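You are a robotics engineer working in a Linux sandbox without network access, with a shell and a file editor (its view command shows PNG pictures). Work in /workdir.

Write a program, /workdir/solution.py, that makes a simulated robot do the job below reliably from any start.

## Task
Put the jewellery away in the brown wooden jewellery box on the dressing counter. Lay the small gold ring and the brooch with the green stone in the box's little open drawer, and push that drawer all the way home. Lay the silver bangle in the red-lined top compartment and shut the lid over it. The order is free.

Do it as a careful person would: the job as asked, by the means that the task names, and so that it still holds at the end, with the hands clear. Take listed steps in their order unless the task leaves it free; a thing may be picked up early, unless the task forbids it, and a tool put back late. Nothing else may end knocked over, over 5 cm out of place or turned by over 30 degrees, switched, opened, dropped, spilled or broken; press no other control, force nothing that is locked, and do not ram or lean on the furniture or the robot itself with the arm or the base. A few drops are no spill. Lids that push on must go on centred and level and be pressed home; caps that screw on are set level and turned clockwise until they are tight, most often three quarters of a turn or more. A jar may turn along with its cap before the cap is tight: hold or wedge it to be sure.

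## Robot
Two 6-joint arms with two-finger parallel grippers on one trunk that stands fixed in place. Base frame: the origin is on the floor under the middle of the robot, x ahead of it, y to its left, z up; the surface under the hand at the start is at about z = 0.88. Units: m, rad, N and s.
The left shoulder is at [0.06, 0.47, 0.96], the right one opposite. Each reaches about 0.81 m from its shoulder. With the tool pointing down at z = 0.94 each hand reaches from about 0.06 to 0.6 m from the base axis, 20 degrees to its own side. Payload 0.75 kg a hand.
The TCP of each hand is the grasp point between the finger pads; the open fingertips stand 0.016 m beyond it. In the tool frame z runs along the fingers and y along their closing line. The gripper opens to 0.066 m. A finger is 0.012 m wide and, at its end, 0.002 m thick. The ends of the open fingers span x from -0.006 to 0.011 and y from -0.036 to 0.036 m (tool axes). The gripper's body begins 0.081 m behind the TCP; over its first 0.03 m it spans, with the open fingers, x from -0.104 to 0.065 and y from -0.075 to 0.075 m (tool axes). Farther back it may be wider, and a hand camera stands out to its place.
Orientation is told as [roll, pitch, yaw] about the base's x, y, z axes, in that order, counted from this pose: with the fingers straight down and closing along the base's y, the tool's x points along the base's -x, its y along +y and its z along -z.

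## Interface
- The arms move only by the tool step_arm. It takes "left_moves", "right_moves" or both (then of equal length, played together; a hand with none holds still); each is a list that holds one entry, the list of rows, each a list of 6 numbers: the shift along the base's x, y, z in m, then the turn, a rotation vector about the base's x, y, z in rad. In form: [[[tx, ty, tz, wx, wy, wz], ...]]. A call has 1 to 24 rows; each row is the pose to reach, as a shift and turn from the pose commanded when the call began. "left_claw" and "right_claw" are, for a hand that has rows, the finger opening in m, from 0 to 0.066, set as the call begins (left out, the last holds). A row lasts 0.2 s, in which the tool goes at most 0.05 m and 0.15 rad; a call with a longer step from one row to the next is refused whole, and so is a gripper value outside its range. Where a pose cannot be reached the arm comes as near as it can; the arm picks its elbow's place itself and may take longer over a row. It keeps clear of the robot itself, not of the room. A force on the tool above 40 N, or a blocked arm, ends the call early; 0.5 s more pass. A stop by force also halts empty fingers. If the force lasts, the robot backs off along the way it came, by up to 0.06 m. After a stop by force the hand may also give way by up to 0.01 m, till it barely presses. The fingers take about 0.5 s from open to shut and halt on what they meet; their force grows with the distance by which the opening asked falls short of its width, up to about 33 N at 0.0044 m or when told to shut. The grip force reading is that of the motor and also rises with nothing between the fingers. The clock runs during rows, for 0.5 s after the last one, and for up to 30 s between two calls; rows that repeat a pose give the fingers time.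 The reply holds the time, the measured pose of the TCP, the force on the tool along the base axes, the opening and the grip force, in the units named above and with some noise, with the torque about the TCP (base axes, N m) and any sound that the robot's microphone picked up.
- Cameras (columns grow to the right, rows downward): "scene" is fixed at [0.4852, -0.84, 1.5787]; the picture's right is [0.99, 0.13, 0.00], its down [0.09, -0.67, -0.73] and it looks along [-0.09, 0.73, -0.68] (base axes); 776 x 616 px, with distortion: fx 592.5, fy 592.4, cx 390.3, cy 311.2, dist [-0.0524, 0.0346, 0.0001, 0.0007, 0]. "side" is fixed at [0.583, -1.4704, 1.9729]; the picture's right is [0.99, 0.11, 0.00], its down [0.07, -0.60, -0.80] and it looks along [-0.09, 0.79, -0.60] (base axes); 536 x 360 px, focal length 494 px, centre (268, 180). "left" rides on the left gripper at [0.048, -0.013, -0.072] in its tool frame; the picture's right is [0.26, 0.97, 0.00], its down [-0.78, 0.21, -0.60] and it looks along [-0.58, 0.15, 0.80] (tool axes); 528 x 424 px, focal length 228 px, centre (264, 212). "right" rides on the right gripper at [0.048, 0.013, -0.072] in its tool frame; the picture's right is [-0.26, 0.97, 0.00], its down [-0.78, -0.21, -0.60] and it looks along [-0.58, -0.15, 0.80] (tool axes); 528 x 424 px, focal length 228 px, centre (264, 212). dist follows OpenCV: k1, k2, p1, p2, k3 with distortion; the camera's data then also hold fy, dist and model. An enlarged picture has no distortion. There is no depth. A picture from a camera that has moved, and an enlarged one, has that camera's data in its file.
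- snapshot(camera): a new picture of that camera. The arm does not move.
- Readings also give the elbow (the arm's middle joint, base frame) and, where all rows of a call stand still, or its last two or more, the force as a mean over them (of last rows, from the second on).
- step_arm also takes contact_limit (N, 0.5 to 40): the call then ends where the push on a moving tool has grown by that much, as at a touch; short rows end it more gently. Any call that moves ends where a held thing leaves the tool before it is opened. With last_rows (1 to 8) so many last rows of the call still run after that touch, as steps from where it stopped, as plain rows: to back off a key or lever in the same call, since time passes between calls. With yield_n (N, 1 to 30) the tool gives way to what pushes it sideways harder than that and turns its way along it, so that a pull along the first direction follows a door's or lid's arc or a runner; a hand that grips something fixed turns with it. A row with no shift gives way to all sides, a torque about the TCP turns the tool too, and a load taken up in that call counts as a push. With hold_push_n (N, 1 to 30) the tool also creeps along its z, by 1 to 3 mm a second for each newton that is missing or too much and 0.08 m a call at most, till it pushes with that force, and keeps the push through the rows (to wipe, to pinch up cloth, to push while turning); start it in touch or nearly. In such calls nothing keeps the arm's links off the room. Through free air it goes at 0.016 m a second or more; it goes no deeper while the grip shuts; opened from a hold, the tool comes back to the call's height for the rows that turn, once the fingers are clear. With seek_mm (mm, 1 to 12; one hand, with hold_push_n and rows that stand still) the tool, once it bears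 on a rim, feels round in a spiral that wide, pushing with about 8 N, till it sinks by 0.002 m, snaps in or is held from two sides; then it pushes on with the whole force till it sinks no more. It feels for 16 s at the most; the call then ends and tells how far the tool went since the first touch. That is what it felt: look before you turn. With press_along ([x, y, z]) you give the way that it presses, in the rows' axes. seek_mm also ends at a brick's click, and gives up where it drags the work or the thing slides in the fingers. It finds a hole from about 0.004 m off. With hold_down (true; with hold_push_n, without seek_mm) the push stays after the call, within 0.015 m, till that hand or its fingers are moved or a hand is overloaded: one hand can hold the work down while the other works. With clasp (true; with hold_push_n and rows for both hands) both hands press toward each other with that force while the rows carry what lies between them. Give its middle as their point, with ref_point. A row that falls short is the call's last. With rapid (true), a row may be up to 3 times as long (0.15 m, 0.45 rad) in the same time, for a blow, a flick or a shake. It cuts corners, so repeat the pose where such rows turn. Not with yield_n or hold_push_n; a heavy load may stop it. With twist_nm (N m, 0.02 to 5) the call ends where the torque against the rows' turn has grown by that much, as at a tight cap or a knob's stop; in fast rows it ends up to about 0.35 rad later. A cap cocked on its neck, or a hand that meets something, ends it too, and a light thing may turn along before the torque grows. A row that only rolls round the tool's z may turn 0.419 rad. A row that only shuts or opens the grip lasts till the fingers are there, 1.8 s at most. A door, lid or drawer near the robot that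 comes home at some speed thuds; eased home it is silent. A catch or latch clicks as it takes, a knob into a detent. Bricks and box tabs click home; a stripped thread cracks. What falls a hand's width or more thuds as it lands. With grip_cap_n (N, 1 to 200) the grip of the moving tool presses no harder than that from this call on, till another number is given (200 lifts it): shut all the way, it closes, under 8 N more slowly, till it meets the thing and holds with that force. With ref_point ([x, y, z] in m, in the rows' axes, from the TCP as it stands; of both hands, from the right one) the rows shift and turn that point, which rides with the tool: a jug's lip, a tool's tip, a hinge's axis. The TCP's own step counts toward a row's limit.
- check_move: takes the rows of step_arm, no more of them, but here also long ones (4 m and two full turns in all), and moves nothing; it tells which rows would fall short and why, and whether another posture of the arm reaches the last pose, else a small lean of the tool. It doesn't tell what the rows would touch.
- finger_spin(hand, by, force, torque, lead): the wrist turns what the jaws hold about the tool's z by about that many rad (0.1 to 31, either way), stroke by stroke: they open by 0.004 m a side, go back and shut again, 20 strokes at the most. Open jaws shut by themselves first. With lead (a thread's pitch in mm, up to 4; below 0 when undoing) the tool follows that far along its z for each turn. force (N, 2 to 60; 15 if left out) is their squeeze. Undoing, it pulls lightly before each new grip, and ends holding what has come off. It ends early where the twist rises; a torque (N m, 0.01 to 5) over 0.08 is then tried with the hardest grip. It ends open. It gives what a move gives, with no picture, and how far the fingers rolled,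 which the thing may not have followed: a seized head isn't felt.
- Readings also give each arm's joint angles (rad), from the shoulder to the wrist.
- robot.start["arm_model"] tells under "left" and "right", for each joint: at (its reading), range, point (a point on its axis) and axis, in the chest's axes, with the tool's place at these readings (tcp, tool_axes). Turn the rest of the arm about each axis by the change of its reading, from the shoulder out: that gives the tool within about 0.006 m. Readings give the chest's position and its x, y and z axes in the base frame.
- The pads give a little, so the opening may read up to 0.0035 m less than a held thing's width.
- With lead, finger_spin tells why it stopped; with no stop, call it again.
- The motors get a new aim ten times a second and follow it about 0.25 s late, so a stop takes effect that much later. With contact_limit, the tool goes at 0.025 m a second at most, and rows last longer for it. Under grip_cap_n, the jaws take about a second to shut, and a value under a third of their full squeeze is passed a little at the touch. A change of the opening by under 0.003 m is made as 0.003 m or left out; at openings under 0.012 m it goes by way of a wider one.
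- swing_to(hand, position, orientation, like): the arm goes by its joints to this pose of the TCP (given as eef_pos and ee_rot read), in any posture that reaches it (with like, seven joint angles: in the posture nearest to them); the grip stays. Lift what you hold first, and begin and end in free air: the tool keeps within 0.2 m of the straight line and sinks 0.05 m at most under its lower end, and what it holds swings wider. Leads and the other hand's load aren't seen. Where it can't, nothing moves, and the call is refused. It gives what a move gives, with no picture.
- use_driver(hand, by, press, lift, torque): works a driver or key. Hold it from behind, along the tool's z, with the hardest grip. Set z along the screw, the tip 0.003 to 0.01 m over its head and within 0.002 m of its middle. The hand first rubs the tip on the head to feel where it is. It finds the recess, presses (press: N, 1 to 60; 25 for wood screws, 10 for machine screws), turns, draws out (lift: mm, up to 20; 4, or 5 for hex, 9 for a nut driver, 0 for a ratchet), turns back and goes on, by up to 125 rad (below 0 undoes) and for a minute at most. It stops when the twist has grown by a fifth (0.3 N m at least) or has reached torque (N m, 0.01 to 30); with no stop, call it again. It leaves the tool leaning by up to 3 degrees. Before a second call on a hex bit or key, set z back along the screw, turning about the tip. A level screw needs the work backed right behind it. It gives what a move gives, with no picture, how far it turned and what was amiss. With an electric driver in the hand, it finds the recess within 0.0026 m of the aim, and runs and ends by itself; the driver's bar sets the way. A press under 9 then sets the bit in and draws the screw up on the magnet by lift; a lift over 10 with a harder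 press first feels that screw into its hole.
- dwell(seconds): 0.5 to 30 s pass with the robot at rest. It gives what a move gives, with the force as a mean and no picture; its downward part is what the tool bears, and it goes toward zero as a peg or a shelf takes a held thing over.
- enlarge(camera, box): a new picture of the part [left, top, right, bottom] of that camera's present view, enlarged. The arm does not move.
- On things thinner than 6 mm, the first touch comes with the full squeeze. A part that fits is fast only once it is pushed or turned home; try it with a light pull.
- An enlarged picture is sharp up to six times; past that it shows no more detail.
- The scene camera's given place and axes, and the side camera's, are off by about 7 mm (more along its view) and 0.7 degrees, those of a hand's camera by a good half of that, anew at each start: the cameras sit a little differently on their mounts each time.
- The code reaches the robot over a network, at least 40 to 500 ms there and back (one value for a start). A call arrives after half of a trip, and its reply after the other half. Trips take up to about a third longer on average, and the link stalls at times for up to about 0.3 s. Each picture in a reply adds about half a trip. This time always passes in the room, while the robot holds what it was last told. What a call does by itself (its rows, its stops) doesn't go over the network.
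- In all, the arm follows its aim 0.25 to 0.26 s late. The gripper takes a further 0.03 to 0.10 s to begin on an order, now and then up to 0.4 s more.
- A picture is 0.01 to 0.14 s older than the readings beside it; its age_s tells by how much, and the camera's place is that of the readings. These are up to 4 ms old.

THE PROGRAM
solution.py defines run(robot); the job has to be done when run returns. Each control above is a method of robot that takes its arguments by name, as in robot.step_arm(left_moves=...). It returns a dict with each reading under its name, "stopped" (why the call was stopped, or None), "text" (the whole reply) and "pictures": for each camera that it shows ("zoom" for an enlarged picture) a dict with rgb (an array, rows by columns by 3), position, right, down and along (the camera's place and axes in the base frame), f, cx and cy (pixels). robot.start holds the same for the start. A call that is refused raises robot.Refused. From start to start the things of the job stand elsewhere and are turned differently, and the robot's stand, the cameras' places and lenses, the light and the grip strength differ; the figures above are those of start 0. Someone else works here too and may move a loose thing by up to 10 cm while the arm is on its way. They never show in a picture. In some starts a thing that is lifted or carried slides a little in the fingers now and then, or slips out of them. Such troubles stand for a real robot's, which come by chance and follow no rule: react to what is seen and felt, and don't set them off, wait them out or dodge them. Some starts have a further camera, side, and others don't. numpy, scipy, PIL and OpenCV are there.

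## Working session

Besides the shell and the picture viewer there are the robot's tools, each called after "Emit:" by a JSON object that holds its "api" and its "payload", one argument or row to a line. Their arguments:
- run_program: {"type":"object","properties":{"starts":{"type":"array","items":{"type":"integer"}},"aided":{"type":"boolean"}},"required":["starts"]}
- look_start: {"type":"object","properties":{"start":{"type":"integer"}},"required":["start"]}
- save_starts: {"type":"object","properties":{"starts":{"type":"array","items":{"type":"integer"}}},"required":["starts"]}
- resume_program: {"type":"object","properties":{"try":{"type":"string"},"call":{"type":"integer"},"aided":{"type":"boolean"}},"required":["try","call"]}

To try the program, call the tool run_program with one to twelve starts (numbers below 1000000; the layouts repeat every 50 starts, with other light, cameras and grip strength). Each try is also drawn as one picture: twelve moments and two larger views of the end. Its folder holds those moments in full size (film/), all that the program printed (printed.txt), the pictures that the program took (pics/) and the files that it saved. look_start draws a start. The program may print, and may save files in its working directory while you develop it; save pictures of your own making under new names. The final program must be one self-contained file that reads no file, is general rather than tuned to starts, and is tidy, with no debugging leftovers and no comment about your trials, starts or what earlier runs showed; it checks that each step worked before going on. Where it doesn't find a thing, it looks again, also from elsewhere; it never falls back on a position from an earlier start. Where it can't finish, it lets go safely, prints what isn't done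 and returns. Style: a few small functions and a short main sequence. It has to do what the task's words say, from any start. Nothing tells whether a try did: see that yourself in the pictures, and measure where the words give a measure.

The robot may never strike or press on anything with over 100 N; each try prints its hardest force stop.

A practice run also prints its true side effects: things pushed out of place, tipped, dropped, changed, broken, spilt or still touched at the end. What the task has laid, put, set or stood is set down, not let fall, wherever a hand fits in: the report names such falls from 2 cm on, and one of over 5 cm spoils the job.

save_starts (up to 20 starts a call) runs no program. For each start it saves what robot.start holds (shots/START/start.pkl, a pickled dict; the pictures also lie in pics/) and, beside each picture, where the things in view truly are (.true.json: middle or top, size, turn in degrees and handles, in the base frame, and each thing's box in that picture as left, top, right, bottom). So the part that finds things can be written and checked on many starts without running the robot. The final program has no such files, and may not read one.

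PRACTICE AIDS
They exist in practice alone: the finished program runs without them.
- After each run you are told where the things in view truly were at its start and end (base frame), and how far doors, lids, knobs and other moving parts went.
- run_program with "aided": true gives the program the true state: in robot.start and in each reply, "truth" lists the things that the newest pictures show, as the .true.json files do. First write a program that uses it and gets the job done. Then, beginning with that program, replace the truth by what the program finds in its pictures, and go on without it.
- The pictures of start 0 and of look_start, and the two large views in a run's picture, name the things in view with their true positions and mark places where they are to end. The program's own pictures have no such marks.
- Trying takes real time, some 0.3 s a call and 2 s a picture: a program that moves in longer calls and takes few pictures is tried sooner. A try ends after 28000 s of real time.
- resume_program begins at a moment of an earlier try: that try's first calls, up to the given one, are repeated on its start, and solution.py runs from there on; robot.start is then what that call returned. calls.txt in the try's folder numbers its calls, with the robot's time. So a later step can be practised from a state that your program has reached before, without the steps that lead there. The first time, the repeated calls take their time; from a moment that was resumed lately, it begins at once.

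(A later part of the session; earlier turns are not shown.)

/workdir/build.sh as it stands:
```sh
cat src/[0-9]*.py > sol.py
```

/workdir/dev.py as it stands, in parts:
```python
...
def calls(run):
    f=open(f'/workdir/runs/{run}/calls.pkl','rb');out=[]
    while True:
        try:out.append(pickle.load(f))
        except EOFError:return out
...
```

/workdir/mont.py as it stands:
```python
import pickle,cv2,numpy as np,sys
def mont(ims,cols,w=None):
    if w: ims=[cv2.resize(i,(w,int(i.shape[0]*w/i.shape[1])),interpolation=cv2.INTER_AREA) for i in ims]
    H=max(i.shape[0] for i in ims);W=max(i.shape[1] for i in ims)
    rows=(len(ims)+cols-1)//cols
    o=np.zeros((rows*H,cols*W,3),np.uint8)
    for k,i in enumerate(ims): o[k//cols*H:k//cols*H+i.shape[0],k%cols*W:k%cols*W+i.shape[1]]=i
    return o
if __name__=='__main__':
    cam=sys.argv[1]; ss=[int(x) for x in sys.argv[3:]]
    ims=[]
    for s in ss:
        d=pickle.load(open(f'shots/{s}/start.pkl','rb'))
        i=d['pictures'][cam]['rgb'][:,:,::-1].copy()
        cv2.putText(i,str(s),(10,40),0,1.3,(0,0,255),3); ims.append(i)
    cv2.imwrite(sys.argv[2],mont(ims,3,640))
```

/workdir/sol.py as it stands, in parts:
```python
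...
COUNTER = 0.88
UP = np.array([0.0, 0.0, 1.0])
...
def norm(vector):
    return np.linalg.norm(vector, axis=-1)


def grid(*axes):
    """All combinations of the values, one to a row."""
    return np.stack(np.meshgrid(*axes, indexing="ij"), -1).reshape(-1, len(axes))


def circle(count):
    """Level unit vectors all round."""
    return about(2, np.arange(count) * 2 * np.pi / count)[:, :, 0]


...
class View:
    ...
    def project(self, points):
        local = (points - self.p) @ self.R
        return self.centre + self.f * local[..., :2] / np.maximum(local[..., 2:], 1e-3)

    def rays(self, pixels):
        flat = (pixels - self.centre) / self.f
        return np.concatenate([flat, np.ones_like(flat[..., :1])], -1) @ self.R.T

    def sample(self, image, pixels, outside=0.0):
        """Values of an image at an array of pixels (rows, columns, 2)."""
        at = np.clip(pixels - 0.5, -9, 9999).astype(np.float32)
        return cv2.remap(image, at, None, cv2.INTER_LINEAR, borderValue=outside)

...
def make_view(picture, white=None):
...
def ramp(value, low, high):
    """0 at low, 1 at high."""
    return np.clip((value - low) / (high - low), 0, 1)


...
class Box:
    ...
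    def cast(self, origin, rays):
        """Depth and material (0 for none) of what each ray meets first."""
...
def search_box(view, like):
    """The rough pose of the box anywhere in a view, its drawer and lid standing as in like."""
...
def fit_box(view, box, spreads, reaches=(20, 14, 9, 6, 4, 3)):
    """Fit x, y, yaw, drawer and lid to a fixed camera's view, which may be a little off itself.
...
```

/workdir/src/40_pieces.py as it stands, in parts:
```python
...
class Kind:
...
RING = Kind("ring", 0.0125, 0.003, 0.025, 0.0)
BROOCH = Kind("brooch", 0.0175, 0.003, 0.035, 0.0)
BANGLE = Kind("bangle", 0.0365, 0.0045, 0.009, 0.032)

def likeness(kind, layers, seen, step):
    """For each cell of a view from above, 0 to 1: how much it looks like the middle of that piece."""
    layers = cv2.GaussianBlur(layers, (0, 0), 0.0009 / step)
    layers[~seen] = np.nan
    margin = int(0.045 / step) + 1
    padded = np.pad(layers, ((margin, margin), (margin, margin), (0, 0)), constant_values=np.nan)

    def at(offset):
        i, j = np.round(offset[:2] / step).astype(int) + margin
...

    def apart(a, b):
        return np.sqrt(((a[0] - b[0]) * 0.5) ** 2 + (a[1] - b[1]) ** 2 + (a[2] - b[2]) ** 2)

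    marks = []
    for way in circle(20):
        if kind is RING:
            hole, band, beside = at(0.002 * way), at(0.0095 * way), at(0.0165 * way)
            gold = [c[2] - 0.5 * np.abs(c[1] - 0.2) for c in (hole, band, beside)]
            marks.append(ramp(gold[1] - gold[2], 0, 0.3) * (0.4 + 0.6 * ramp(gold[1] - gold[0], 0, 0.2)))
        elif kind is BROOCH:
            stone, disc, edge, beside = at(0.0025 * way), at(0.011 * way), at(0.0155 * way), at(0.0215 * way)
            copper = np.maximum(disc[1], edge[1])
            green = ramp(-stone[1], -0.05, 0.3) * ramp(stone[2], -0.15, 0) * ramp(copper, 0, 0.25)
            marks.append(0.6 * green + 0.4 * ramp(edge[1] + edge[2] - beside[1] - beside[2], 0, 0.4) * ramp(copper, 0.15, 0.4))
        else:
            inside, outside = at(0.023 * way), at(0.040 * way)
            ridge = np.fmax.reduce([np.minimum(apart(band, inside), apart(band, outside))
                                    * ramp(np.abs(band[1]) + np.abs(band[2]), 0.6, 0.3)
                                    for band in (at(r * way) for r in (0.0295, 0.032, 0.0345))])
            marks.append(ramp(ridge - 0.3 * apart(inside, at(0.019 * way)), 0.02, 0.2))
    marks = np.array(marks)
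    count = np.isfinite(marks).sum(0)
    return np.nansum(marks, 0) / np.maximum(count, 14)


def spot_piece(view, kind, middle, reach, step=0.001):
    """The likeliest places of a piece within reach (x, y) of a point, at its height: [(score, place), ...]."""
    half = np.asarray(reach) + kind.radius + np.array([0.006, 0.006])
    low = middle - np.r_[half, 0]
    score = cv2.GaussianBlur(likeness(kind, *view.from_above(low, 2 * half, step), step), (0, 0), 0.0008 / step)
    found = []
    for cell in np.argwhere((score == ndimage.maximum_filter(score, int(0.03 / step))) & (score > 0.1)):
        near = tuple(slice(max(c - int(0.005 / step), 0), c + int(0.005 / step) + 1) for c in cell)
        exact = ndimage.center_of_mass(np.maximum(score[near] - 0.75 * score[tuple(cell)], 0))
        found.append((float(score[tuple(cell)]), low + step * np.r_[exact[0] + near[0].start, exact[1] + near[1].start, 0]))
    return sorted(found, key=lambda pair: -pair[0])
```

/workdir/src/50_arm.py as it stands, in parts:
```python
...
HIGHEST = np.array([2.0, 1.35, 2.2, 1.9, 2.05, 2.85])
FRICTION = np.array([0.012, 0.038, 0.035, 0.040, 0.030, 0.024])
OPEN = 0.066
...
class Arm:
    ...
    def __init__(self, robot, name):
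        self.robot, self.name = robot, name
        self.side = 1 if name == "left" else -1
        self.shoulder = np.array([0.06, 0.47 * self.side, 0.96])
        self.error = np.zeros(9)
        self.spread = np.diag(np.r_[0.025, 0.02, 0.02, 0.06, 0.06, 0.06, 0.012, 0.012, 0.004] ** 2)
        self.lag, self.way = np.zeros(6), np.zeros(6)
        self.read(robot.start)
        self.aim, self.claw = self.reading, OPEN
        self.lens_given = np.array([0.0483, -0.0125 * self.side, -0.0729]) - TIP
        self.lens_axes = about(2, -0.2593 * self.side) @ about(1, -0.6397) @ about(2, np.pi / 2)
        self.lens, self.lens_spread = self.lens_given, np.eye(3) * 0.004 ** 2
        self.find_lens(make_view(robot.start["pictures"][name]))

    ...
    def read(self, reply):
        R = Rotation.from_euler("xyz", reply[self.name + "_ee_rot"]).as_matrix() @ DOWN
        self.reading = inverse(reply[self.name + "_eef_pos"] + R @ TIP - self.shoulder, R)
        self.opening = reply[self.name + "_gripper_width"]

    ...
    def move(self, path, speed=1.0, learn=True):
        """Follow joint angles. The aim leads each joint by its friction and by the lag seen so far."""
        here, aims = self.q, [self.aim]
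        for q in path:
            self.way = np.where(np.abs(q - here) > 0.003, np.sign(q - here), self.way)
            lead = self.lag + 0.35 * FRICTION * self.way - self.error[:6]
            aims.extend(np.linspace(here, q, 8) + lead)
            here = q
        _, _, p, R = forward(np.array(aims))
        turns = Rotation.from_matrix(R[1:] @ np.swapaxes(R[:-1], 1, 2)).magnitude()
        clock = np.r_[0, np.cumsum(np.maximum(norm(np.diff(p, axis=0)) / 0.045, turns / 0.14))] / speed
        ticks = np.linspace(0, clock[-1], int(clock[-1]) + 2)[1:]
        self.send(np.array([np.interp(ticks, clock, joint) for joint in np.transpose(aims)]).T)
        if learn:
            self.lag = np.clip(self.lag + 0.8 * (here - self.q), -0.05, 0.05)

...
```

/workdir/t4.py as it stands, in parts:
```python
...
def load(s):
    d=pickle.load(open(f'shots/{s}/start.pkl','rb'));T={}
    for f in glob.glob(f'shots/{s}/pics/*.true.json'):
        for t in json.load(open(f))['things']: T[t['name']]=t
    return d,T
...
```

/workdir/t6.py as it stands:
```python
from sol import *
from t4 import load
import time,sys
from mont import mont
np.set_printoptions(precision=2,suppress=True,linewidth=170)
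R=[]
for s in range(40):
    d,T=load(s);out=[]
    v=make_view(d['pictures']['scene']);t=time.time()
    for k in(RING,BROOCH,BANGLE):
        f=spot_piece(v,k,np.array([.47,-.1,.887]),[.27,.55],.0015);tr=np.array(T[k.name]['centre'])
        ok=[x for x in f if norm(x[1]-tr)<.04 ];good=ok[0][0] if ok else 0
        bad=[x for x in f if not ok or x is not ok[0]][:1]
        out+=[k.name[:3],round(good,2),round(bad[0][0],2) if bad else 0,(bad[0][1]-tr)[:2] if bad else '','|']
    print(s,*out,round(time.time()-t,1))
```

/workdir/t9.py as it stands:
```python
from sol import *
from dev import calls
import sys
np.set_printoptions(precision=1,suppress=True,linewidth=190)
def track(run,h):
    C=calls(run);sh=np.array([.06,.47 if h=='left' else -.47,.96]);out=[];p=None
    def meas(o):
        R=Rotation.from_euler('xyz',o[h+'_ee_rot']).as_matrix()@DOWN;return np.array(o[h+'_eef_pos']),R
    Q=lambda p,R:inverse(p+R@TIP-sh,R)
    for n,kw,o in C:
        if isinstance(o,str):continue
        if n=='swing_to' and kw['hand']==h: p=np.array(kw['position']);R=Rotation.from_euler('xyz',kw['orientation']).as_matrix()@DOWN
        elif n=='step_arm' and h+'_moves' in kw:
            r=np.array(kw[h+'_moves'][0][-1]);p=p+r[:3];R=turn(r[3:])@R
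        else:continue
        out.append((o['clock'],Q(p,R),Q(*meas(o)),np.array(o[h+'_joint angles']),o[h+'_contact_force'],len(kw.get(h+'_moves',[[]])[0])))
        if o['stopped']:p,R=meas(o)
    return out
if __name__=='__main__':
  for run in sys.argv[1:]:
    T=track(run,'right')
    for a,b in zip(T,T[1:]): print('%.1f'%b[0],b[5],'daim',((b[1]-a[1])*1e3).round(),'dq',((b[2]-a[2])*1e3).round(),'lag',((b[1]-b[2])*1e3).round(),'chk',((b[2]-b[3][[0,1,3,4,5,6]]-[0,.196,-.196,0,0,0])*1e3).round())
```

```bash
cd /workdir; python3 t9.py 006_start28 | cut -c1-140; python3 - <<'E'
import sys;sys.path.insert(0,'/workdir')
from dev import *
C=calls('006_start28')
for n,k,o in C[5:12]: print(o['left_eef_pos'],o['left_ee_rot'],o['left_joint angles'],o['left_gripper_width'])
E
```

```text
6.3 6 daim [ 331.  180.  425.  -25. -997.   44.] dq [ 326.  179.  419.  -24. -986.   39.] lag [  5.   1.   5.  -2. -10.   5.] chk [ 1. -2.  
7.3 2 daim [  1. -37. -30.  38.   0. -19.] dq [  6.  -3. -13.  27.  -6. -11.] lag [  0. -32. -12.   9.  -4.  -3.] chk [ 0.  0.  1. -1. -1.  
8.3 2 daim [-12.  -7.  29. -40.  26.  23.] dq [-11. -11.  17. -27.  18.  16.] lag [ -1. -28.   0.  -4.   4.   5.] chk [ 0. -0. -1.  0.  0.  
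9.6 3 daim [  14.   59.   64.   36. -134.  -21.] dq [  12.   33.   57.   28. -117.  -14.] lag [  1.  -2.   7.   4. -12.  -2.] chk [ 0. -1.  
10.4 1 daim [-13.   0.   4. -42.   2.  24.] dq [ -8.   1.  10. -36.  -8.  20.] lag [-4. -3.  1. -1. -2.  2.] chk [-1.  0.  1. -0. -1.  2.]
11.2 1 daim [  2.  -1. -29.  43.  29. -26.] dq [ -1.  -0.  -9.  34.  23. -20.] lag [ -2.  -3. -18.   7.   4.  -4.] chk [-0. -2.  1. -1. -2. 
11.9 1 daim [ 21.  20. -18. -46. -29.  37.] dq [ 18.  17. -22. -34. -15.  35.] lag [  1.   0. -14.  -5. -10.  -2.] chk [ 1. -1. -0. -2. -0. 
12.9 2 daim [-12.   2.  28.  38.  24. -27.] dq [ -5.   1.  14.  22.   9. -17.] lag [ -6.   1.  -0.  12.   5. -12.] chk [ 0. -1.  2. -1. -2. 
14.2 2 daim [  0.   1. -32. -35. -25.  20.] dq [ -4.   6. -22. -20. -10.   0.] lag [ -1.  -4. -10.  -4. -10.   8.] chk [ 0. -1.  1. -0. -1. 
15.1 2 daim [ -6. -38.  79.  42. -33. -26.] dq [ -6. -16.  69.  36. -40. -18.] lag [ -1. -25.  -0.   2.  -2.  -1.] chk [-1. -1. -0.  3.  0. 
15.9 1 daim [  1.  30. -34. -44.  28.  24.] dq [  0.   3. -18. -38.  25.  21.] lag [ -1.   2. -17.  -4.   1.   3.] chk [ 1. -1.  1. -1. -1. 
16.7 1 daim [  0.   1.  29.  43. -34. -26.] dq [ -2.   1.  12.  38. -29. -24.] lag [ 1.  2.  1.  2. -4.  1.] chk [-0. -0.  1.  2. -1. -2.]
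17.5 1 daim [  2.  14.  16. -44. -25.  28.] dq [  1.  17.  13. -39. -19.  29.] lag [ 2. -0.  4. -4. -9. -0.] chk [ 1.  0.  1.  0. -1.  1.]
18.3 1 daim [  1.  -2.   2.  43.  -2. -29.] dq [  4.  -0.   2.  32.  -3. -18.] lag [ -1.  -2.   4.   7.  -9. -11.] chk [ 0. -2. -1. -1. -0. 
19.2 1 daim [ -2.  -2.   0. -39.   0.   2.] dq [ -2.   1.   4. -27.  -9. -11.] lag [-1. -5.  1. -5.  1.  2.] chk [-0. -1.  0.  0. -1.  1.]
20.4 2 daim [  3. -38.   7.  37.  28.  32.] dq [  2. -13.   5.  31.  30.  34.] lag [  0. -29.   3.   2.  -2.  -0.] chk [-0. -2.  0. -1. -0. 
21.4 2 daim [  1.   1.   1. -43. -38. -29.] dq [  2.  -1.   2. -44. -33. -20.] lag [ -1. -27.   1.   2.  -7. -10.] chk [-1. -1.  1. -1. -0. 
22.6 2 daim [-0.  2. -1. 48. 30. 20.] dq [ 0. -0.  0. 50. 18.  6.] lag [ -1. -25.   0.   1.   5.   3.] chk [-1.  1. -1.  2. -1. -1.]
24.0 4 daim [  -4.  -37. -127.  -44.  135.  -26.] dq [  -1.  -34. -108.  -43.  134.  -17.] lag [ -4. -28. -19.  -0.   5.  -5.] chk [ 0. -1. 
25.0 2 daim [-2. -2. 29. 46. -1. 23.] dq [-3. -2.  9. 39.  1. 20.] lag [ -3. -29.   2.   6.   3.  -3.] chk [-1. -1.  1.  0. -2.  0.]
26.0 2 daim [  0.  -1. -27. -42.  -2. -27.] dq [ -1.  -2. -10. -31.   3. -24.] lag [ -2. -27. -16.  -5.  -2.  -6.] chk [-1.  0.  0.  2. -1. 
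28.6 10 daim [  432.   842. -1022.    53.   417.   -26.] dq [  428.   821. -1022.    48.   414.   -30.] lag [  2.  -6. -15.   1.   1.  -2.] 
29.4 1 daim [-12. -31.   2. -44.   1.  22.] dq [ -6.   4.  -7. -38.   4.  15.] lag [ -4. -41.  -7.  -5.  -2.   6.] chk [-1.  0. -1.  1.  0. 
30.5 2 daim [   1.  119. -193.   43.   -2.  -23.] dq [  -1.   81. -180.   32.   -0.  -16.] lag [ -1.  -3. -20.   6.  -3.  -2.] chk [-0. -1. 
31.3 1 daim [ 11.   8.  -9. -39.  -2.  23.] dq [  4.   7.  -8. -27.  -4.  13.] lag [  5.  -2. -21.  -6.  -0.   7.] chk [-1. -2.  3.  1. -2. 
32.2 1 daim [  -1.   52. -103.   39.    2.  -21.] dq [   2.   58. -113.   27.    8.   -8.] lag [  2.  -8. -11.   5.  -7.  -6.] chk [-0. -1. 
33.0 1 daim [-11. -31.  32. -39. -26.   2.] dq [ -7.  -3.  18. -33. -26.  -4.] lag [ -2. -36.   3.  -1.  -6.  -0.] chk [ 1. -2.  5. -0. -3. 
33.8 1 daim [  11.   75. -131.   44.   37.   22.] dq [   8.   51. -125.   34.   42.   21.] lag [  1. -11.  -3.   9. -11.   1.] chk [ 0.  2. 
34.6 1 daim [-12.  -2.  38. -39. -38. -28.] dq [-10.  -4.  31. -26. -42. -21.] lag [ -1. -10.   4.  -4.  -7.  -6.] chk [ 1.  0. -0. -2. -1. 
35.4 1 daim [  13.   51. -136.   38.   37.   22.] dq [   8.   44. -110.   30.   28.   12.] lag [  4.  -3. -23.   4.   2.   4.] chk [ 1.  2. 
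36.2 1 daim [ -2.   6.  -4. -42. -27. -21.] dq [  0.  17. -29. -34.  -6. -13.] lag [  1. -15.   3.  -5. -18.  -4.] chk [ 1. -2.  4.  0. -3. 
37.0 1 daim [ -2.  42. -81.  41.  -1.  23.] dq [ -1.  30. -57.  37. -14.  11.] lag [  0.  -4. -21.  -1.  -5.   8.] chk [-0.  3. -6.  2.  2. 
37.8 1 daim [ -1.   7. -15. -45.  31. -20.] dq [ -1.   3.  -5. -41.  12. -10.] lag [ -0.   1. -32.  -4.  13.  -1.] chk [-1. -1.  0.  3. -0. 
[0.2032, 0.5924, 1.0585] [0.0, -0.034, 0.696] [-0.707, -0.59, 0.0, 2.108, 0.0, 1.592, -0.012] 0.0661
[0.2032, 0.5924, 1.0584] [0.0, -0.034, 0.696] [-0.707, -0.592, 0.0, 2.108, 0.0, 1.592, -0.012] 0.0661
[0.2031, 0.5923, 1.0584] [0.0, -0.034, 0.696] [-0.707, -0.592, 0.0, 2.11, 0.0, 1.592, -0.012] 0.0661
[0.2031, 0.5923, 1.0584] [0.0, -0.034, 0.696] [-0.707, -0.592, 0.0, 2.11, 0.0, 1.592, -0.012] 0.0661
[0.203, 0.5923, 1.0583] [0.0, -0.034, 0.696] [-0.709, -0.592, 0.0, 2.11, 0.0, 1.592, -0.012] 0.0661
[0.203, 0.5923, 1.0583] [0.0, -0.034, 0.696] [-0.709, -0.592, 0.0, 2.11, 0.0, 1.592, -0.012] 0.0661
[0.203, 0.5923, 1.0583] [0.0, -0.034, 0.696] [-0.709, -0.592, 0.0, 2.11, 0.0, 1.592, -0.012] 0.0661
```

```bash
cd /workdir; python3 - <<'E'
p='src/50_arm.py';s=open(p).read()
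s=s.replace("FRICTION = np.array([0.012, 0.038, 0.035, 0.040, 0.030, 0.024])","SAG = np.array([0, -0.014, -0.008, 0, -0.002, 0])\nSLACK = np.array([0.002, 0.013, 0.008, 0.003, 0.004, 0.003])")
s=s.replace("self.lag, self.way = np.zeros(6), np.zeros(6)","self.lag, self.way = SAG, np.zeros(6)")
s=s.replace("0.35 * FRICTION * self.way","SLACK * self.way").replace("np.clip(self.lag + 0.8 * (here - self.q), -0.05, 0.05)","np.clip(self.lag + 0.6 * (here - self.q), SAG - 0.025, SAG + 0.025)")
open(p,'w').write(s)
E
python3 t4.py >/dev/null
```

```text
(no output)
```

View /workdir/v/a.png

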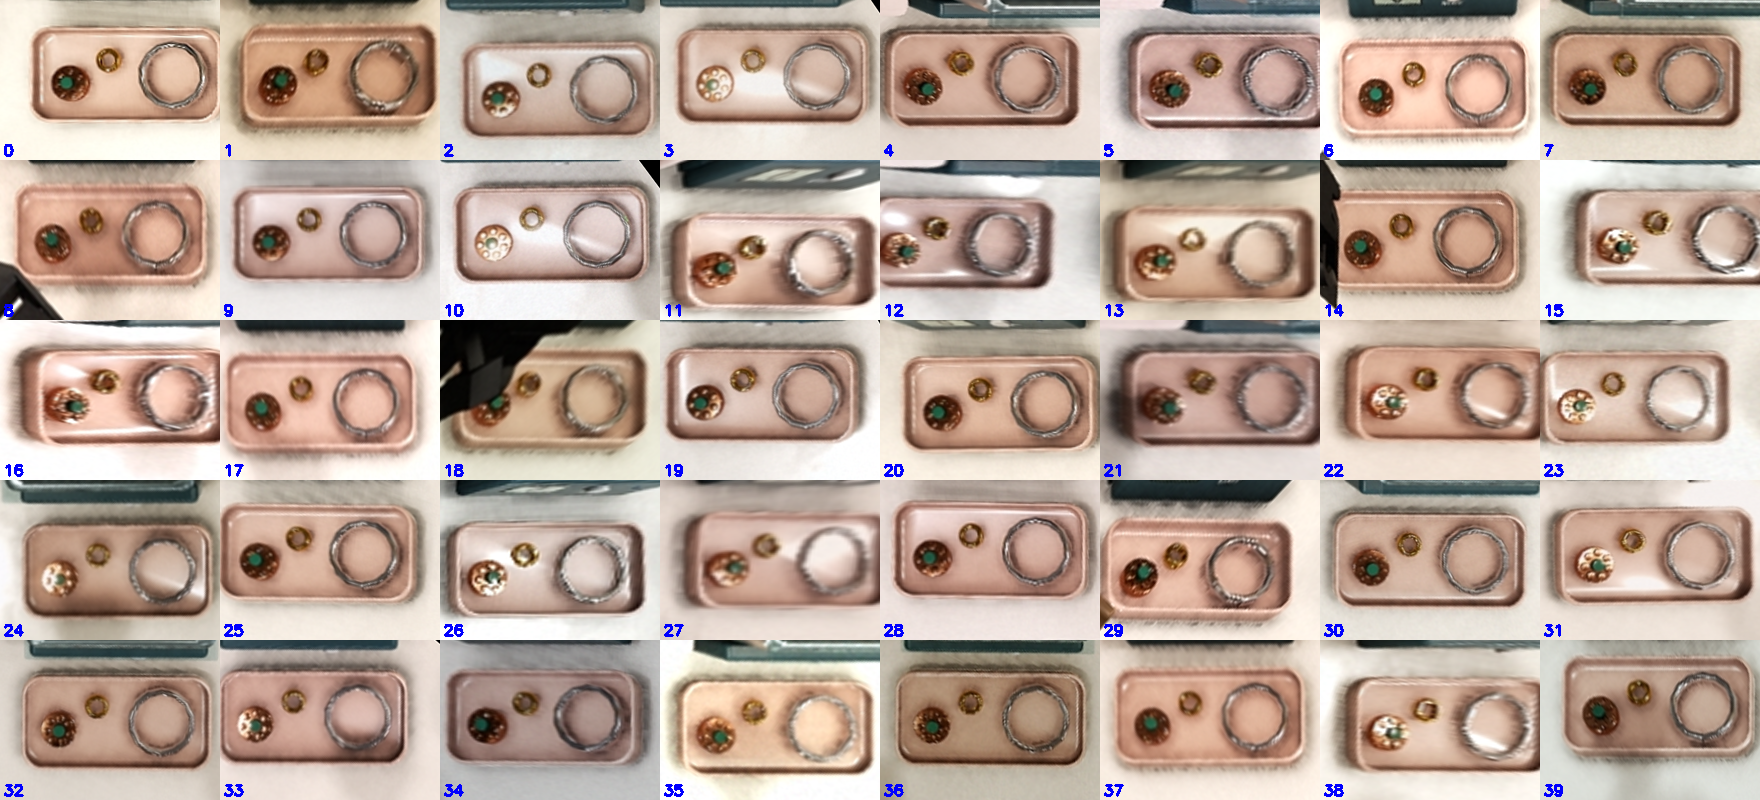

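```bash
cd /workdir; python3 - <<'E'
p='src/40_pieces.py';s=open(p).read()
a=s.index('def likeness');b=s.index('def spot_piece')
s=s[:a]+'''def apart(a, b):
    """How much two colours differ."""
    return norm((a - b) * np.float32([0.5, 1, 1]))


def likeness(kind, layers, seen, step):
    """For each cell of a view from above, 0 to 1: how much it looks like the middle of that piece."""
    layers = cv2.GaussianBlur(layers, (0, 0), 0.0009 / step)
    layers[~seen] = np.nan
    margin = int(0.045 / step) + 1
    padded = np.pad(layers, ((margin, margin), (margin, margin), (0, 0)), constant_values=np.nan)

    def at(offset):
        i, j = np.round(offset[:2] / step).astype(int) + margin
        return padded[i:i + seen.shape[0], j:j + seen.shape[1]]

    def ring(way):
        hole, band, beside = (at(r * way) for r in (0.002, 0.0095, 0.0165))
        hole, band, beside = (c[..., 2] - 0.5 * np.abs(c[..., 1] - 0.2) for c in (hole, band, beside))
        return ramp(band - beside, 0, 0.3), ramp(band - hole, -0.15, 0.2)

    def brooch(way):
        stone, disc, edge, beside = (at(r * way) for r in (0.002, 0.011, 0.0155, 0.0215))
        copper = np.maximum(disc[..., 1], edge[..., 1])
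        green = ramp(copper - stone[..., 1], 0.05, 0.5) * ramp(stone[..., 1], 0.2, 0.05) * ramp(copper, 0.05, 0.25)
        return green * ramp(stone[..., 2], -0.15, -0.03), ramp((edge - beside)[..., 1:].sum(2), -0.03, 0.35)

    def bangle(way):
        inner, inside, outside = (at(r * way) for r in (0.016, 0.023, 0.040))
        ridge = np.fmax.reduce([np.minimum(apart(band, inside), apart(band, outside))
                                * ramp(np.abs(band[..., 1:]).sum(2), 0.6, 0.3)
                                for band in (at(r * way) for r in (0.0295, 0.032, 0.0345))])
        return ramp(ridge, 0.02, 0.2), ramp(apart(inner, inside) + 0.5 * apart(inside, outside), 0.45, 0.1)

    marks = np.array([{RING: ring, BROOCH: brooch, BANGLE: bangle}[kind](way) for way in circle(20)])
    return (np.nansum(marks, 0) / np.maximum(np.isfinite(marks).sum(0), 14)).prod(0)


'''+s[b:]
s=s.replace("(score > 0.1)","(score > 0.05)")
open(p,'w').write(s)
E
sh build.sh; python3 t6.py
```

```text
0 rin 1.0 0.68 [-0.02  0.02] | bro 0.97 0.08 [-0.01  0.14] | ban 0.67 0.5 [ 0.2  -0.02] | 3.3
1 rin 0.94 0.72 [-0.01  0.03] | bro 0.9 0.11 [-0.02  0.32] | ban 0.63 0.52 [-0.36 -0.32] | 3.2
2 rin 0.98 0.5 [-0.03  0.03] | bro 0.63 0.08 [-0.03  0.16] | ban 0.74 0.5 [0.16 0.03] | 3.3
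3 rin 0.95 0.4 [-0.32  0.36] | bro 0.18 0.08 [-0.02  0.02] | ban 0.76 0.56 [0.17 0.16] | 3.3
4 rin 0.99 0.39 [-0.02  0.04] | bro 0.94 0.15 [-0.37  0.3 ] | ban 0.6 0.51 [-0.38 -0.11] | 3.4
5 rin 0.99 0.41 [-0.03  0.01] | bro 0.88 0.19 [-0.13  0.16] | ban 0.73 0.56 [-0.02 -0.04] | 3.4
6 rin 0.94 0.53 [-0.03  0.03] | bro 0.98 0.16 [-0.33  0.31] | ban 0.71 0.49 [ 0.14 -0.12] | 3.4
7 rin 0.98 0.54 [-0.02  0.04] | bro 0.93 0.26 [-0.17  0.44] | ban 0.67 0.51 [0.12 0.1 ] | 3.1
8 rin 0.98 0.35 [-0.01  0.04] | bro 0.86 0.08 [-0.31  0.39] | ban 0.65 0.47 [0.18 0.12] | 3.2
9 rin 0.98 0.49 [-0.02  0.04] | bro 0.95 0.06 [-0.01  0.16] | ban 0.69 0.46 [0.18 0.04] | 3.3
10 rin 0.84 0.33 [-0.24  0.41] | bro 0.18 0.08 [-0.01  0.16] | ban 0.85 0.51 [0.02 0.11] | 3.3
11 rin 0.8 0.47 [-0.04  0.03] | bro 0.62 0.24 [-0.26  0.28] | ban 0.54 0.45 [-0.25 -0.04] | 3.4
12 rin 0.43 0.34 [-0.19  0.22] | bro 0.34 0.35 [0.07 0.41] | ban 0.61 0.48 [-0.    0.35] | 3.2
13 rin 0.78 0.48 [-0.04  0.03] | bro 0.5 0.23 [-0.13  0.32] | ban 0.64 0.58 [0.21 0.63] | 3.3
14 rin 0.99 0.51 [-0.02  0.05] | bro 0.99 0.12 [0.03 0.13] | ban 0.69 0.47 [ 0.15 -0.06] | 2.8
15 rin 0.87 0.36 [-0.02  0.01] | bro 0.32 0.27 [0.09 0.45] | ban 0.74 0.51 [ 0.18 -0.27] | 3.2
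16 rin 0.73 0.41 [-0.02  0.01] | bro 0.24 0.21 [0.06 0.36] | ban 0.58 0.48 [0.19 0.45] | 3.3
17 rin 0.97 0.55 [-0.02  0.05] | bro 0.91 0.08 [-0.29  0.51] | ban 0.66 0.48 [0.17 0.13] | 3.5
18 rin 0.57 0.5 [0. 0.] | bro 0.38 0.12 [-0.26  0.36] | ban 0.54 0.47 [ 0.08 -0.4 ] | 3.4
19 rin 0.92 0.64 [-0.02  0.05] | bro 0.8 0.09 [-0.03  0.17] | ban 0.69 0.48 [0.17 0.07] | 3.4
20 rin 1.0 0.65 [-0.03  0.03] | bro 0.95 0.08 [-0.02  0.15] | ban 0.64 0.52 [-0.41  0.19] | 3.4
21 rin 0.77 0.26 [-0.28  0.57] | bro 0.44 0.14 [0.04 0.48] | ban 0.66 0.45 [0.22 0.33] | 3.1
22 rin 0.96 0.42 [-0.27  0.24] | bro 0.37 0.52 [0.04 0.09] | ban 0.54 0.49 [-0.37  0.64] | 3.5
23 rin 0.92 0.4 [-0.3   0.33] | bro 0.22 0.36 [-0.29  0.28] | ban 0.73 0.5 [ 0.18 -0.17] | 3.5
24 rin 0.94 0.29 [-0.17  0.4 ] | bro 0.28 0.24 [0.02 0.11] | ban 0.65 0.5 [-0.01  0.3 ] | 3.4
25 rin 0.99 0.61 [-0.01  0.06] | bro 0.96 0.08 [-0.3  0.4] | ban 0.73 0.58 [-0.34  0.41] | 3.5
26 rin 0.98 0.45 [0.13 0.5 ] | bro 0.24 0.27 [0.15 0.47] | ban 0.72 0.47 [0.01 0.12] | 3.6
27 rin 0.62 0.33 [-0.25  0.32] | bro 0.31 0.12 [-0.27  0.33] | ban 0.59 0.49 [0.23 0.59] | 3.4
28 rin 0.99 0.49 [-0.01  0.04] | bro 0.96 0.08 [-0.11  0.55] | ban 0.76 0.49 [0.19 0.03] | 3.3
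29 rin 0.97 0.53 [-0.03  0.05] | bro 0.93 0.11 [ 0.25 -0.53] | ban 0.64 0.44 [0.05 0.35] | 3.4
30 rin 0.94 0.52 [-0.03  0.04] | bro 0.99 0.34 [-0.28  0.29] | ban 0.71 0.49 [ 0.18 -0.03] | 3.3
31 rin 0.98 0.42 [-0.02  0.03] | bro 0.33 0.47 [0.05 0.11] | ban 0.77 0.46 [0.02 0.11] | 3.4
32 rin 0.98 0.44 [-0.03  0.03] | bro 0.9 0.24 [0.03 0.13] | ban 0.69 0.5 [0.   0.29] | 3.3
33 rin 0.93 0.26 [-0.31  0.53] | bro 0.55 0.48 [0.04 0.14] | ban 0.63 0.51 [0.   0.32] | 3.4
34 rin 0.94 0.46 [-0.02  0.05] | bro 0.94 0.08 [-0.21  0.46] | ban 0.59 0.57 [ 0.2 -0.1] | 3.1
35 rin 0.85 0.53 [-0.25  0.36] | bro 0.87 0.31 [-0.17  0.28] | ban 0.57 0.54 [ 0.16 -0.19] | 3.9
36 rin 0.99 0.55 [-0.02  0.04] | bro 0.95 0.22 [-0.24  0.42] | ban 0.72 0.57 [0.19 0.74] | 3.4
37 rin 0.91 0.64 [-0.02  0.04] | bro 0.95 0.11 [-0.31  0.35] | ban 0.69 0.53 [0.21 0.12] | 4.0
38 rin 0.65 0.34 [0.09 0.46] | bro 0.29 0.55 [0.03 0.09] | ban 0.62 0.53 [0.21 0.62] | 3.4
39 rin 0.99 0.51 [-0.01  0.03] | bro 0.92 0.14 [-0.32  0.21] | ban 0.64 0.52 [0.24 0.02] | 3.6
```

```bash
cd /workdir; cat > src/60_room.py <<'E'

# ---------------------------------------------------------------- the room

MAP_LOW, MAP_SIZE, MAP_STEP = np.array([0.1, -0.8, COUNTER]), (0.7, 1.5, 0.36), 0.006


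def edginess(layers):
    """How sharply the colour changes at each cell."""
    steps = np.stack(np.gradient(layers * np.float32([0.5, 1, 1]), axis=(0, 1)), -1)
    return np.sqrt((steps ** 2).sum((2, 3)))


def bare_counter(view):
    """Where a view shows the bare counter: wide, even and colourless stretches."""
    layers = cv2.GaussianBlur(view.layers, (0, 0), 0.8)
    plain = (edginess(layers) < 0.022) & (norm(layers[..., 1:]) < 0.1) & (layers[..., 0] > 4.5)
    labels, _ = ndimage.label(ndimage.binary_opening(plain, iterations=2))
    front = view.project(grid(np.arange(0.27, 0.45, 0.01), np.arange(-0.6, 0.6, 0.01), [COUNTER]))
    votes = np.bincount(view.sample(labels.astype(np.float32), np.round(front[None]) + 0.5)[0].astype(int))
    bare = np.isin(labels, np.flatnonzero(votes[1:] > 25) + 1)
    return ndimage.binary_closing(np.pad(bare, 4, "edge"), iterations=2)[4:-4, 4:-4]


class Room:
    """The box and a height map of all else, from the fixed camera.

    A thing is taken to be as high as the picture allows, but no more than about as high as it is wide.
    """

    def __init__(self, view, box, pieces):
        self.box = box
        cells = MAP_LOW + np.stack(np.meshgrid(*[np.arange(0, s, MAP_STEP) for s in MAP_SIZE[:2]], [0.0], indexing="ij"), -1)[:, :, 0]
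        self.cells = cells
        pixels = grid(*[np.arange(n) + 0.5 for n in view.clear.shape])[:, ::-1]
        boxed = (box.cast(view.p, view.rays(pixels))[1] > 0).reshape(view.clear.shape)
        bare = ndimage.binary_dilation(bare_counter(view), iterations=2)
        things = (~bare & ~ndimage.binary_dilation(boxed, iterations=5)) * view.clear
        self.bare = view.sample(bare * view.clear, view.project(cells)) > 0.5
        levels = np.arange(0, 0.15, MAP_STEP)
        columns = np.cumprod([view.sample(things, view.project(cells + z * UP)) > 0.5 for z in levels], 0)
        middles = ndimage.distance_transform_edt(columns[0]) * MAP_STEP
        widths = np.max([2 * r * (ndimage.distance_transform_edt(middles < r) * MAP_STEP < 1.3 * r)
                         for r in np.arange(0.005, 0.07, 0.006) if middles.max() >= r], 0)
        self.height = np.minimum(columns.sum(0) * MAP_STEP, 1.2 * widths)
        self.height[cells[..., 0] < self.front(cells)] = 0
E
cat > t10.py <<'E'
from sol import *
from t4 import load
from mont import mont
import time,sys
Room.front=lambda s,c:0
ims=[]
for s in map(int,sys.argv[1:]):
    d,T=load(s);v=make_view(d['pictures']['scene']);t=time.time()
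    box,sh=fit_box(v,search_box(v,Box(0,0,0)),[.02,.02,.2,.001,.01]);t1=time.time()
    r=Room(v,box,{});print(s,sh,t1-t,time.time()-t1)
    o=v.sample(np.exp(v.layers[...,0]),v.project(r.cells)).clip(0,255).astype(np.uint8);o=np.dstack([o]*3);o[r.bare]=o[r.bare]*[.7,1,.7]
    h=cv2.applyColorMap((r.height/.15*255).astype(np.uint8),cv2.COLORMAP_JET)
    for n,t in T.items():
        if 'foot_top_z' in t:
            c=(np.array(t['centre'])-MAP_LOW)/MAP_STEP;col=cv2.applyColorMap(np.uint8([[min((t['foot_top_z'][1]-.88)/.15,1)*255]]),cv2.COLORMAP_JET)[0,0]
            cv2.circle(h,(int(c[1]),int(c[0])),3,(255,255,255),-1);cv2.circle(h,(int(c[1]),int(c[0])),2,col.tolist(),-1)
    ims+=[cv2.resize(x[::-1,::-1],None,fx=1.8,fy=1.8,interpolation=0) for x in(o,h)]
cv2.imwrite('v/a.png',mont(ims,4))
E
sh build.sh; python3 t10.py 0 1 5 12 15 16 22 30 35 38
```

```text
0 0.9299065420560748 0.805819034576416 1.5659205913543701
1 0.9353233830845771 0.8270304203033447 1.1456077098846436
5 0.8831562974203339 0.7710237503051758 1.2332630157470703
12 0.7426356589147287 0.8378822803497314 1.143193244934082
15 0.801829268292683 0.7719733715057373 1.1168861389160156
16 0.7682737169517885 1.1417179107666016 1.1710128784179688
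22 0.6636363636363637 0.9470083713531494 1.3067984580993652
30 0.870722433460076 1.0494325160980225 1.8925185203552246
35 0.759493670886076 0.8402106761932373 1.4040625095367432
38 0.8456883509833586 0.8038349151611328 1.7590858936309814
```

View /workdir/v/a.png

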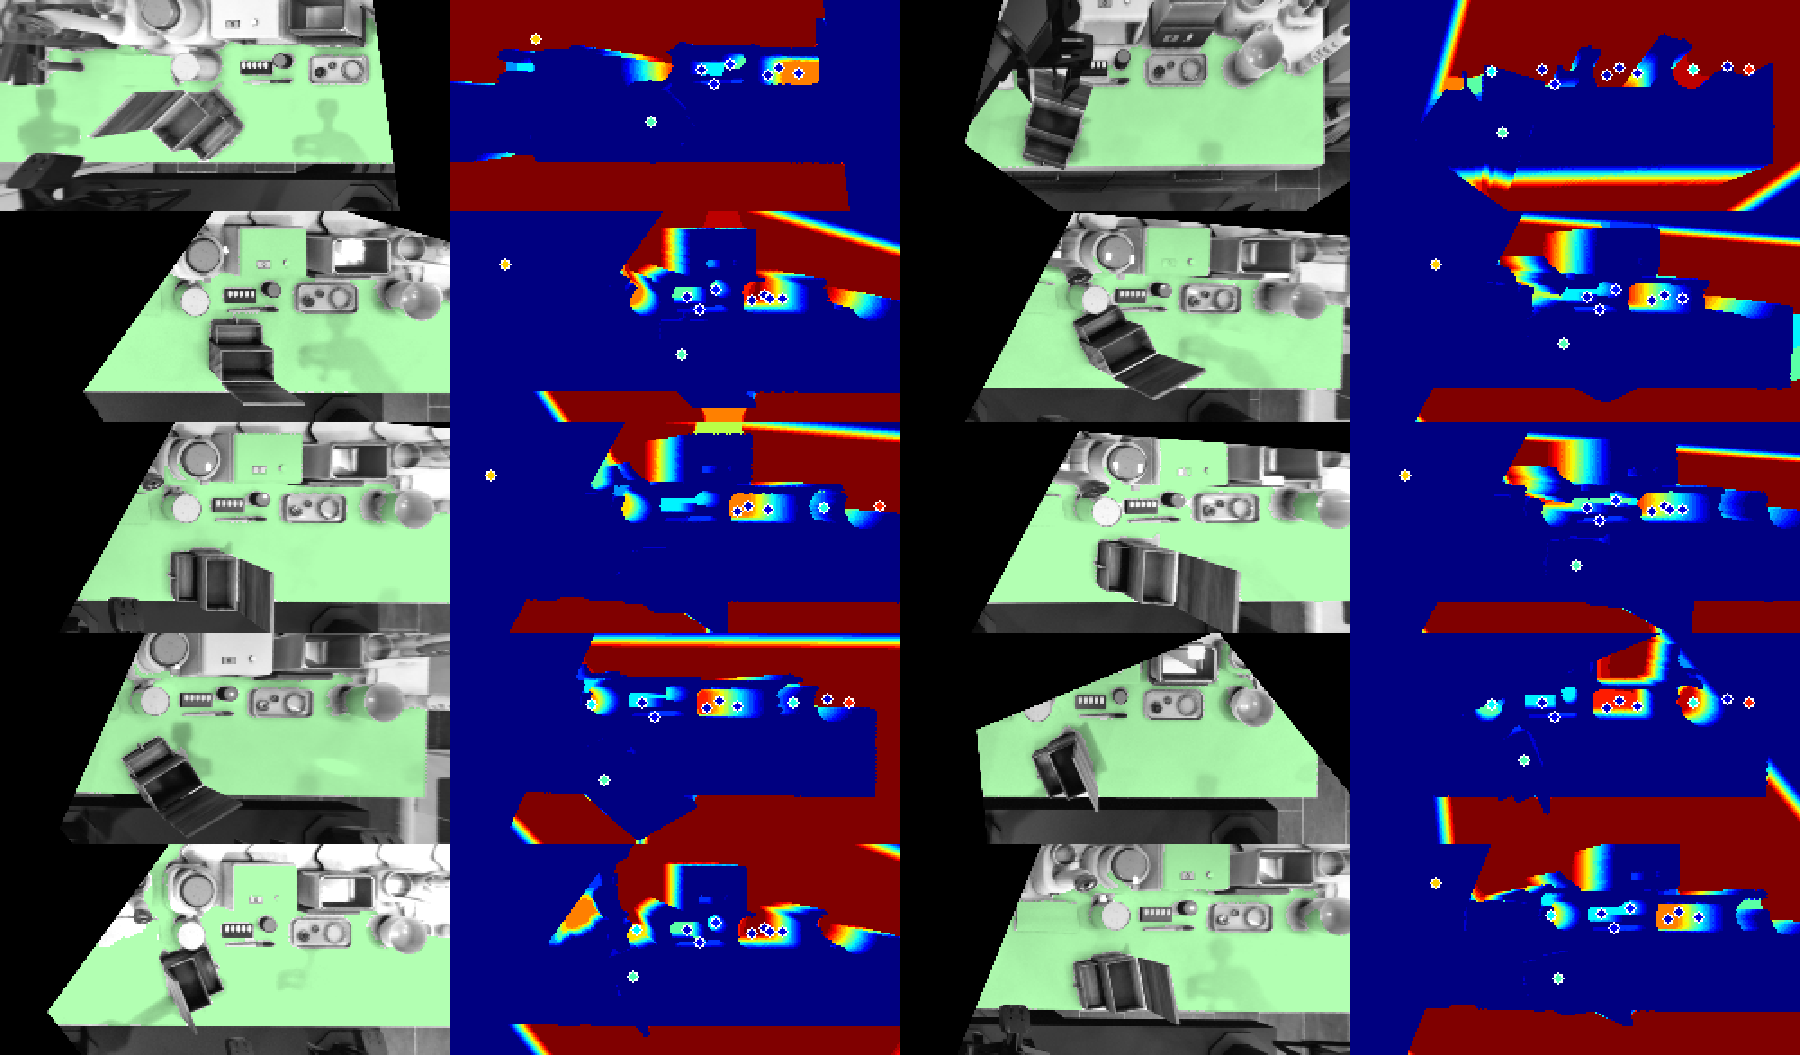

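```bash
cd /workdir; cat > src/60_room.py <<'E'

# ---------------------------------------------------------------- the room

MAP_LOW, MAP_SIZE, MAP_STEP = np.array([0.1, -0.8, COUNTER]), (0.7, 1.6, 0.4), 0.007


def edginess(layers):
    """How sharply the colour changes at each cell."""
    steps = np.stack(np.gradient(layers * np.float32([0.5, 1, 1]), axis=(0, 1)), -1)
    return np.sqrt((steps ** 2).sum((2, 3)))


def free_strip(view, box, cells):
    """The bare strip along the counter's front: its front edge, and its back edge for each column of cells."""
    layers = cv2.GaussianBlur(view.layers, (0, 0), 0.8)
    rough = (edginess(layers) > 0.03) | (norm(layers[..., 1:]) > 0.12) | (layers[..., 0] < 4.3)
    pixels = view.project(cells)
    boxed = (box.cast(view.p, (cells - view.p).reshape(-1, 3))[1] > 0).reshape(cells.shape[:2])
    seen = (view.sample(view.clear, pixels) > 0.99) & ~ndimage.binary_dilation(boxed, iterations=3)
    rough = seen & (view.sample(cv2.GaussianBlur(rough.astype(np.float32), (0, 0), 1.5), pixels) > 0.3)
    xs = cells[:, 0, 0]
    bare_share = (seen & ~rough).sum(1) / np.maximum(seen.sum(1), 20)
    front = xs[np.argmax(bare_share > 0.6)]
    labels, _ = ndimage.label(ndimage.binary_closing(rough & (xs > front + 0.04)[:, None], iterations=2))
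    reach = np.array(ndimage.maximum(cells[..., 0], labels, np.arange(labels.max() + 1)))
    things = (labels > 0) & (reach[labels] > front + 0.2)
    back = np.where(things.any(0), xs[things.argmax(0)], np.inf)
    usual = np.median(back[np.isfinite(back)])
    return front, np.minimum(back, np.where(seen[np.searchsorted(xs, usual) + 3], usual + 0.04, usual))


class Room:
    """What the hands must keep clear of: the box, the counter, and the things behind its bare front strip.

    Those are taken to rise toward the wall, but to be flat round a piece that lies in view.
    """

    def __init__(self, view, box, pieces):
        self.box = box
        cells = MAP_LOW + grid(*[np.arange(0, s, MAP_STEP) for s in MAP_SIZE[:2]], [0.0])
        self.cells = cells.reshape(len(np.arange(0, MAP_SIZE[0], MAP_STEP)), -1, 3)
        self.front, self.back = free_strip(view, box, self.cells)
        depth = ndimage.distance_transform_edt(self.cells[..., 0] >= self.back) * MAP_STEP
        height = np.interp(depth, [0, MAP_STEP, 0.09, 0.12, 0.16, 0.25], [0, 0.05, 0.06, 0.115, 0.125, 0.3])
        for kind, place in pieces.items():
            height[norm(self.cells[..., :2] - place[:2]) < kind.radius + 0.035] = 0
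        solid = height[..., None] > np.arange(0, MAP_SIZE[2], MAP_STEP)
        self.field = np.float32(ndimage.distance_transform_edt(~solid) - ndimage.distance_transform_edt(solid)) * MAP_STEP

    def clutter(self, points):
        """Signed distance of points from the things at the back."""
        return ndimage.map_coordinates(self.field, np.moveaxis((points - MAP_LOW) / MAP_STEP, -1, 0), order=1, mode="nearest")
E
cat > t10.py <<'E'
from sol import *
from t4 import load
from mont import mont
import time,sys
ims=[]
for s in range(int(sys.argv[1]),int(sys.argv[2])):
    d,T=load(s);v=make_view(d['pictures']['scene']);t=time.time()
    box,sh=fit_box(v,search_box(v,Box(0,0,0)),[.02,.02,.2,.001,.01]);t1=time.time()
    r=Room(v,box,{});print(s,round(sh,2),round(time.time()-t1,1),round(r.front,3),end=' | ')
    o=v.sample(np.exp(v.layers[...,0]),v.project(r.cells)).clip(0,255).astype(np.uint8);o=np.dstack([o]*3)
    m=(r.cells[...,0]<r.back)&(r.cells[...,0]>=r.front);o[m]=o[m]*[.6,1,.6]
    ims+=[cv2.resize(o[::-1,::-1],None,fx=1.9,fy=1.9,interpolation=0)]
cv2.imwrite('v/a.png',mont(ims,4))
E
sh build.sh; python3 t10.py 0 24
```

```text
0 0.93 0.6 0.268 | 1 0.94 0.5 0.24 | 2 0.93 0.5 0.24 | 3 0.96 0.5 0.268 | 4 0.89 0.5 0.268 | 5 0.88 0.6 0.205 | 6 0.91 0.5 0.247 | 7 0.81 0.5 0.212 | 8 0.89 0.6 0.198 | 9 0.9 0.5 0.268 | 10 0.92 0.5 0.212 | 11 0.84 0.4 0.191 | 12 0.74 0.5 0.219 | 13 0.87 0.5 0.191 | 14 0.92 0.5 0.198 | 15 0.8 0.5 0.212 | 16 0.77 0.5 0.205 | 17 0.96 0.4 0.205 | 18 0.12 0.5 0.135 | 19 0.87 0.5 0.219 | 20 0.91 0.5 0.226 | 21 0.91 0.5 0.212 | 22 0.66 0.5 0.268 | 23 0.72 0.4 0.24 | 
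```

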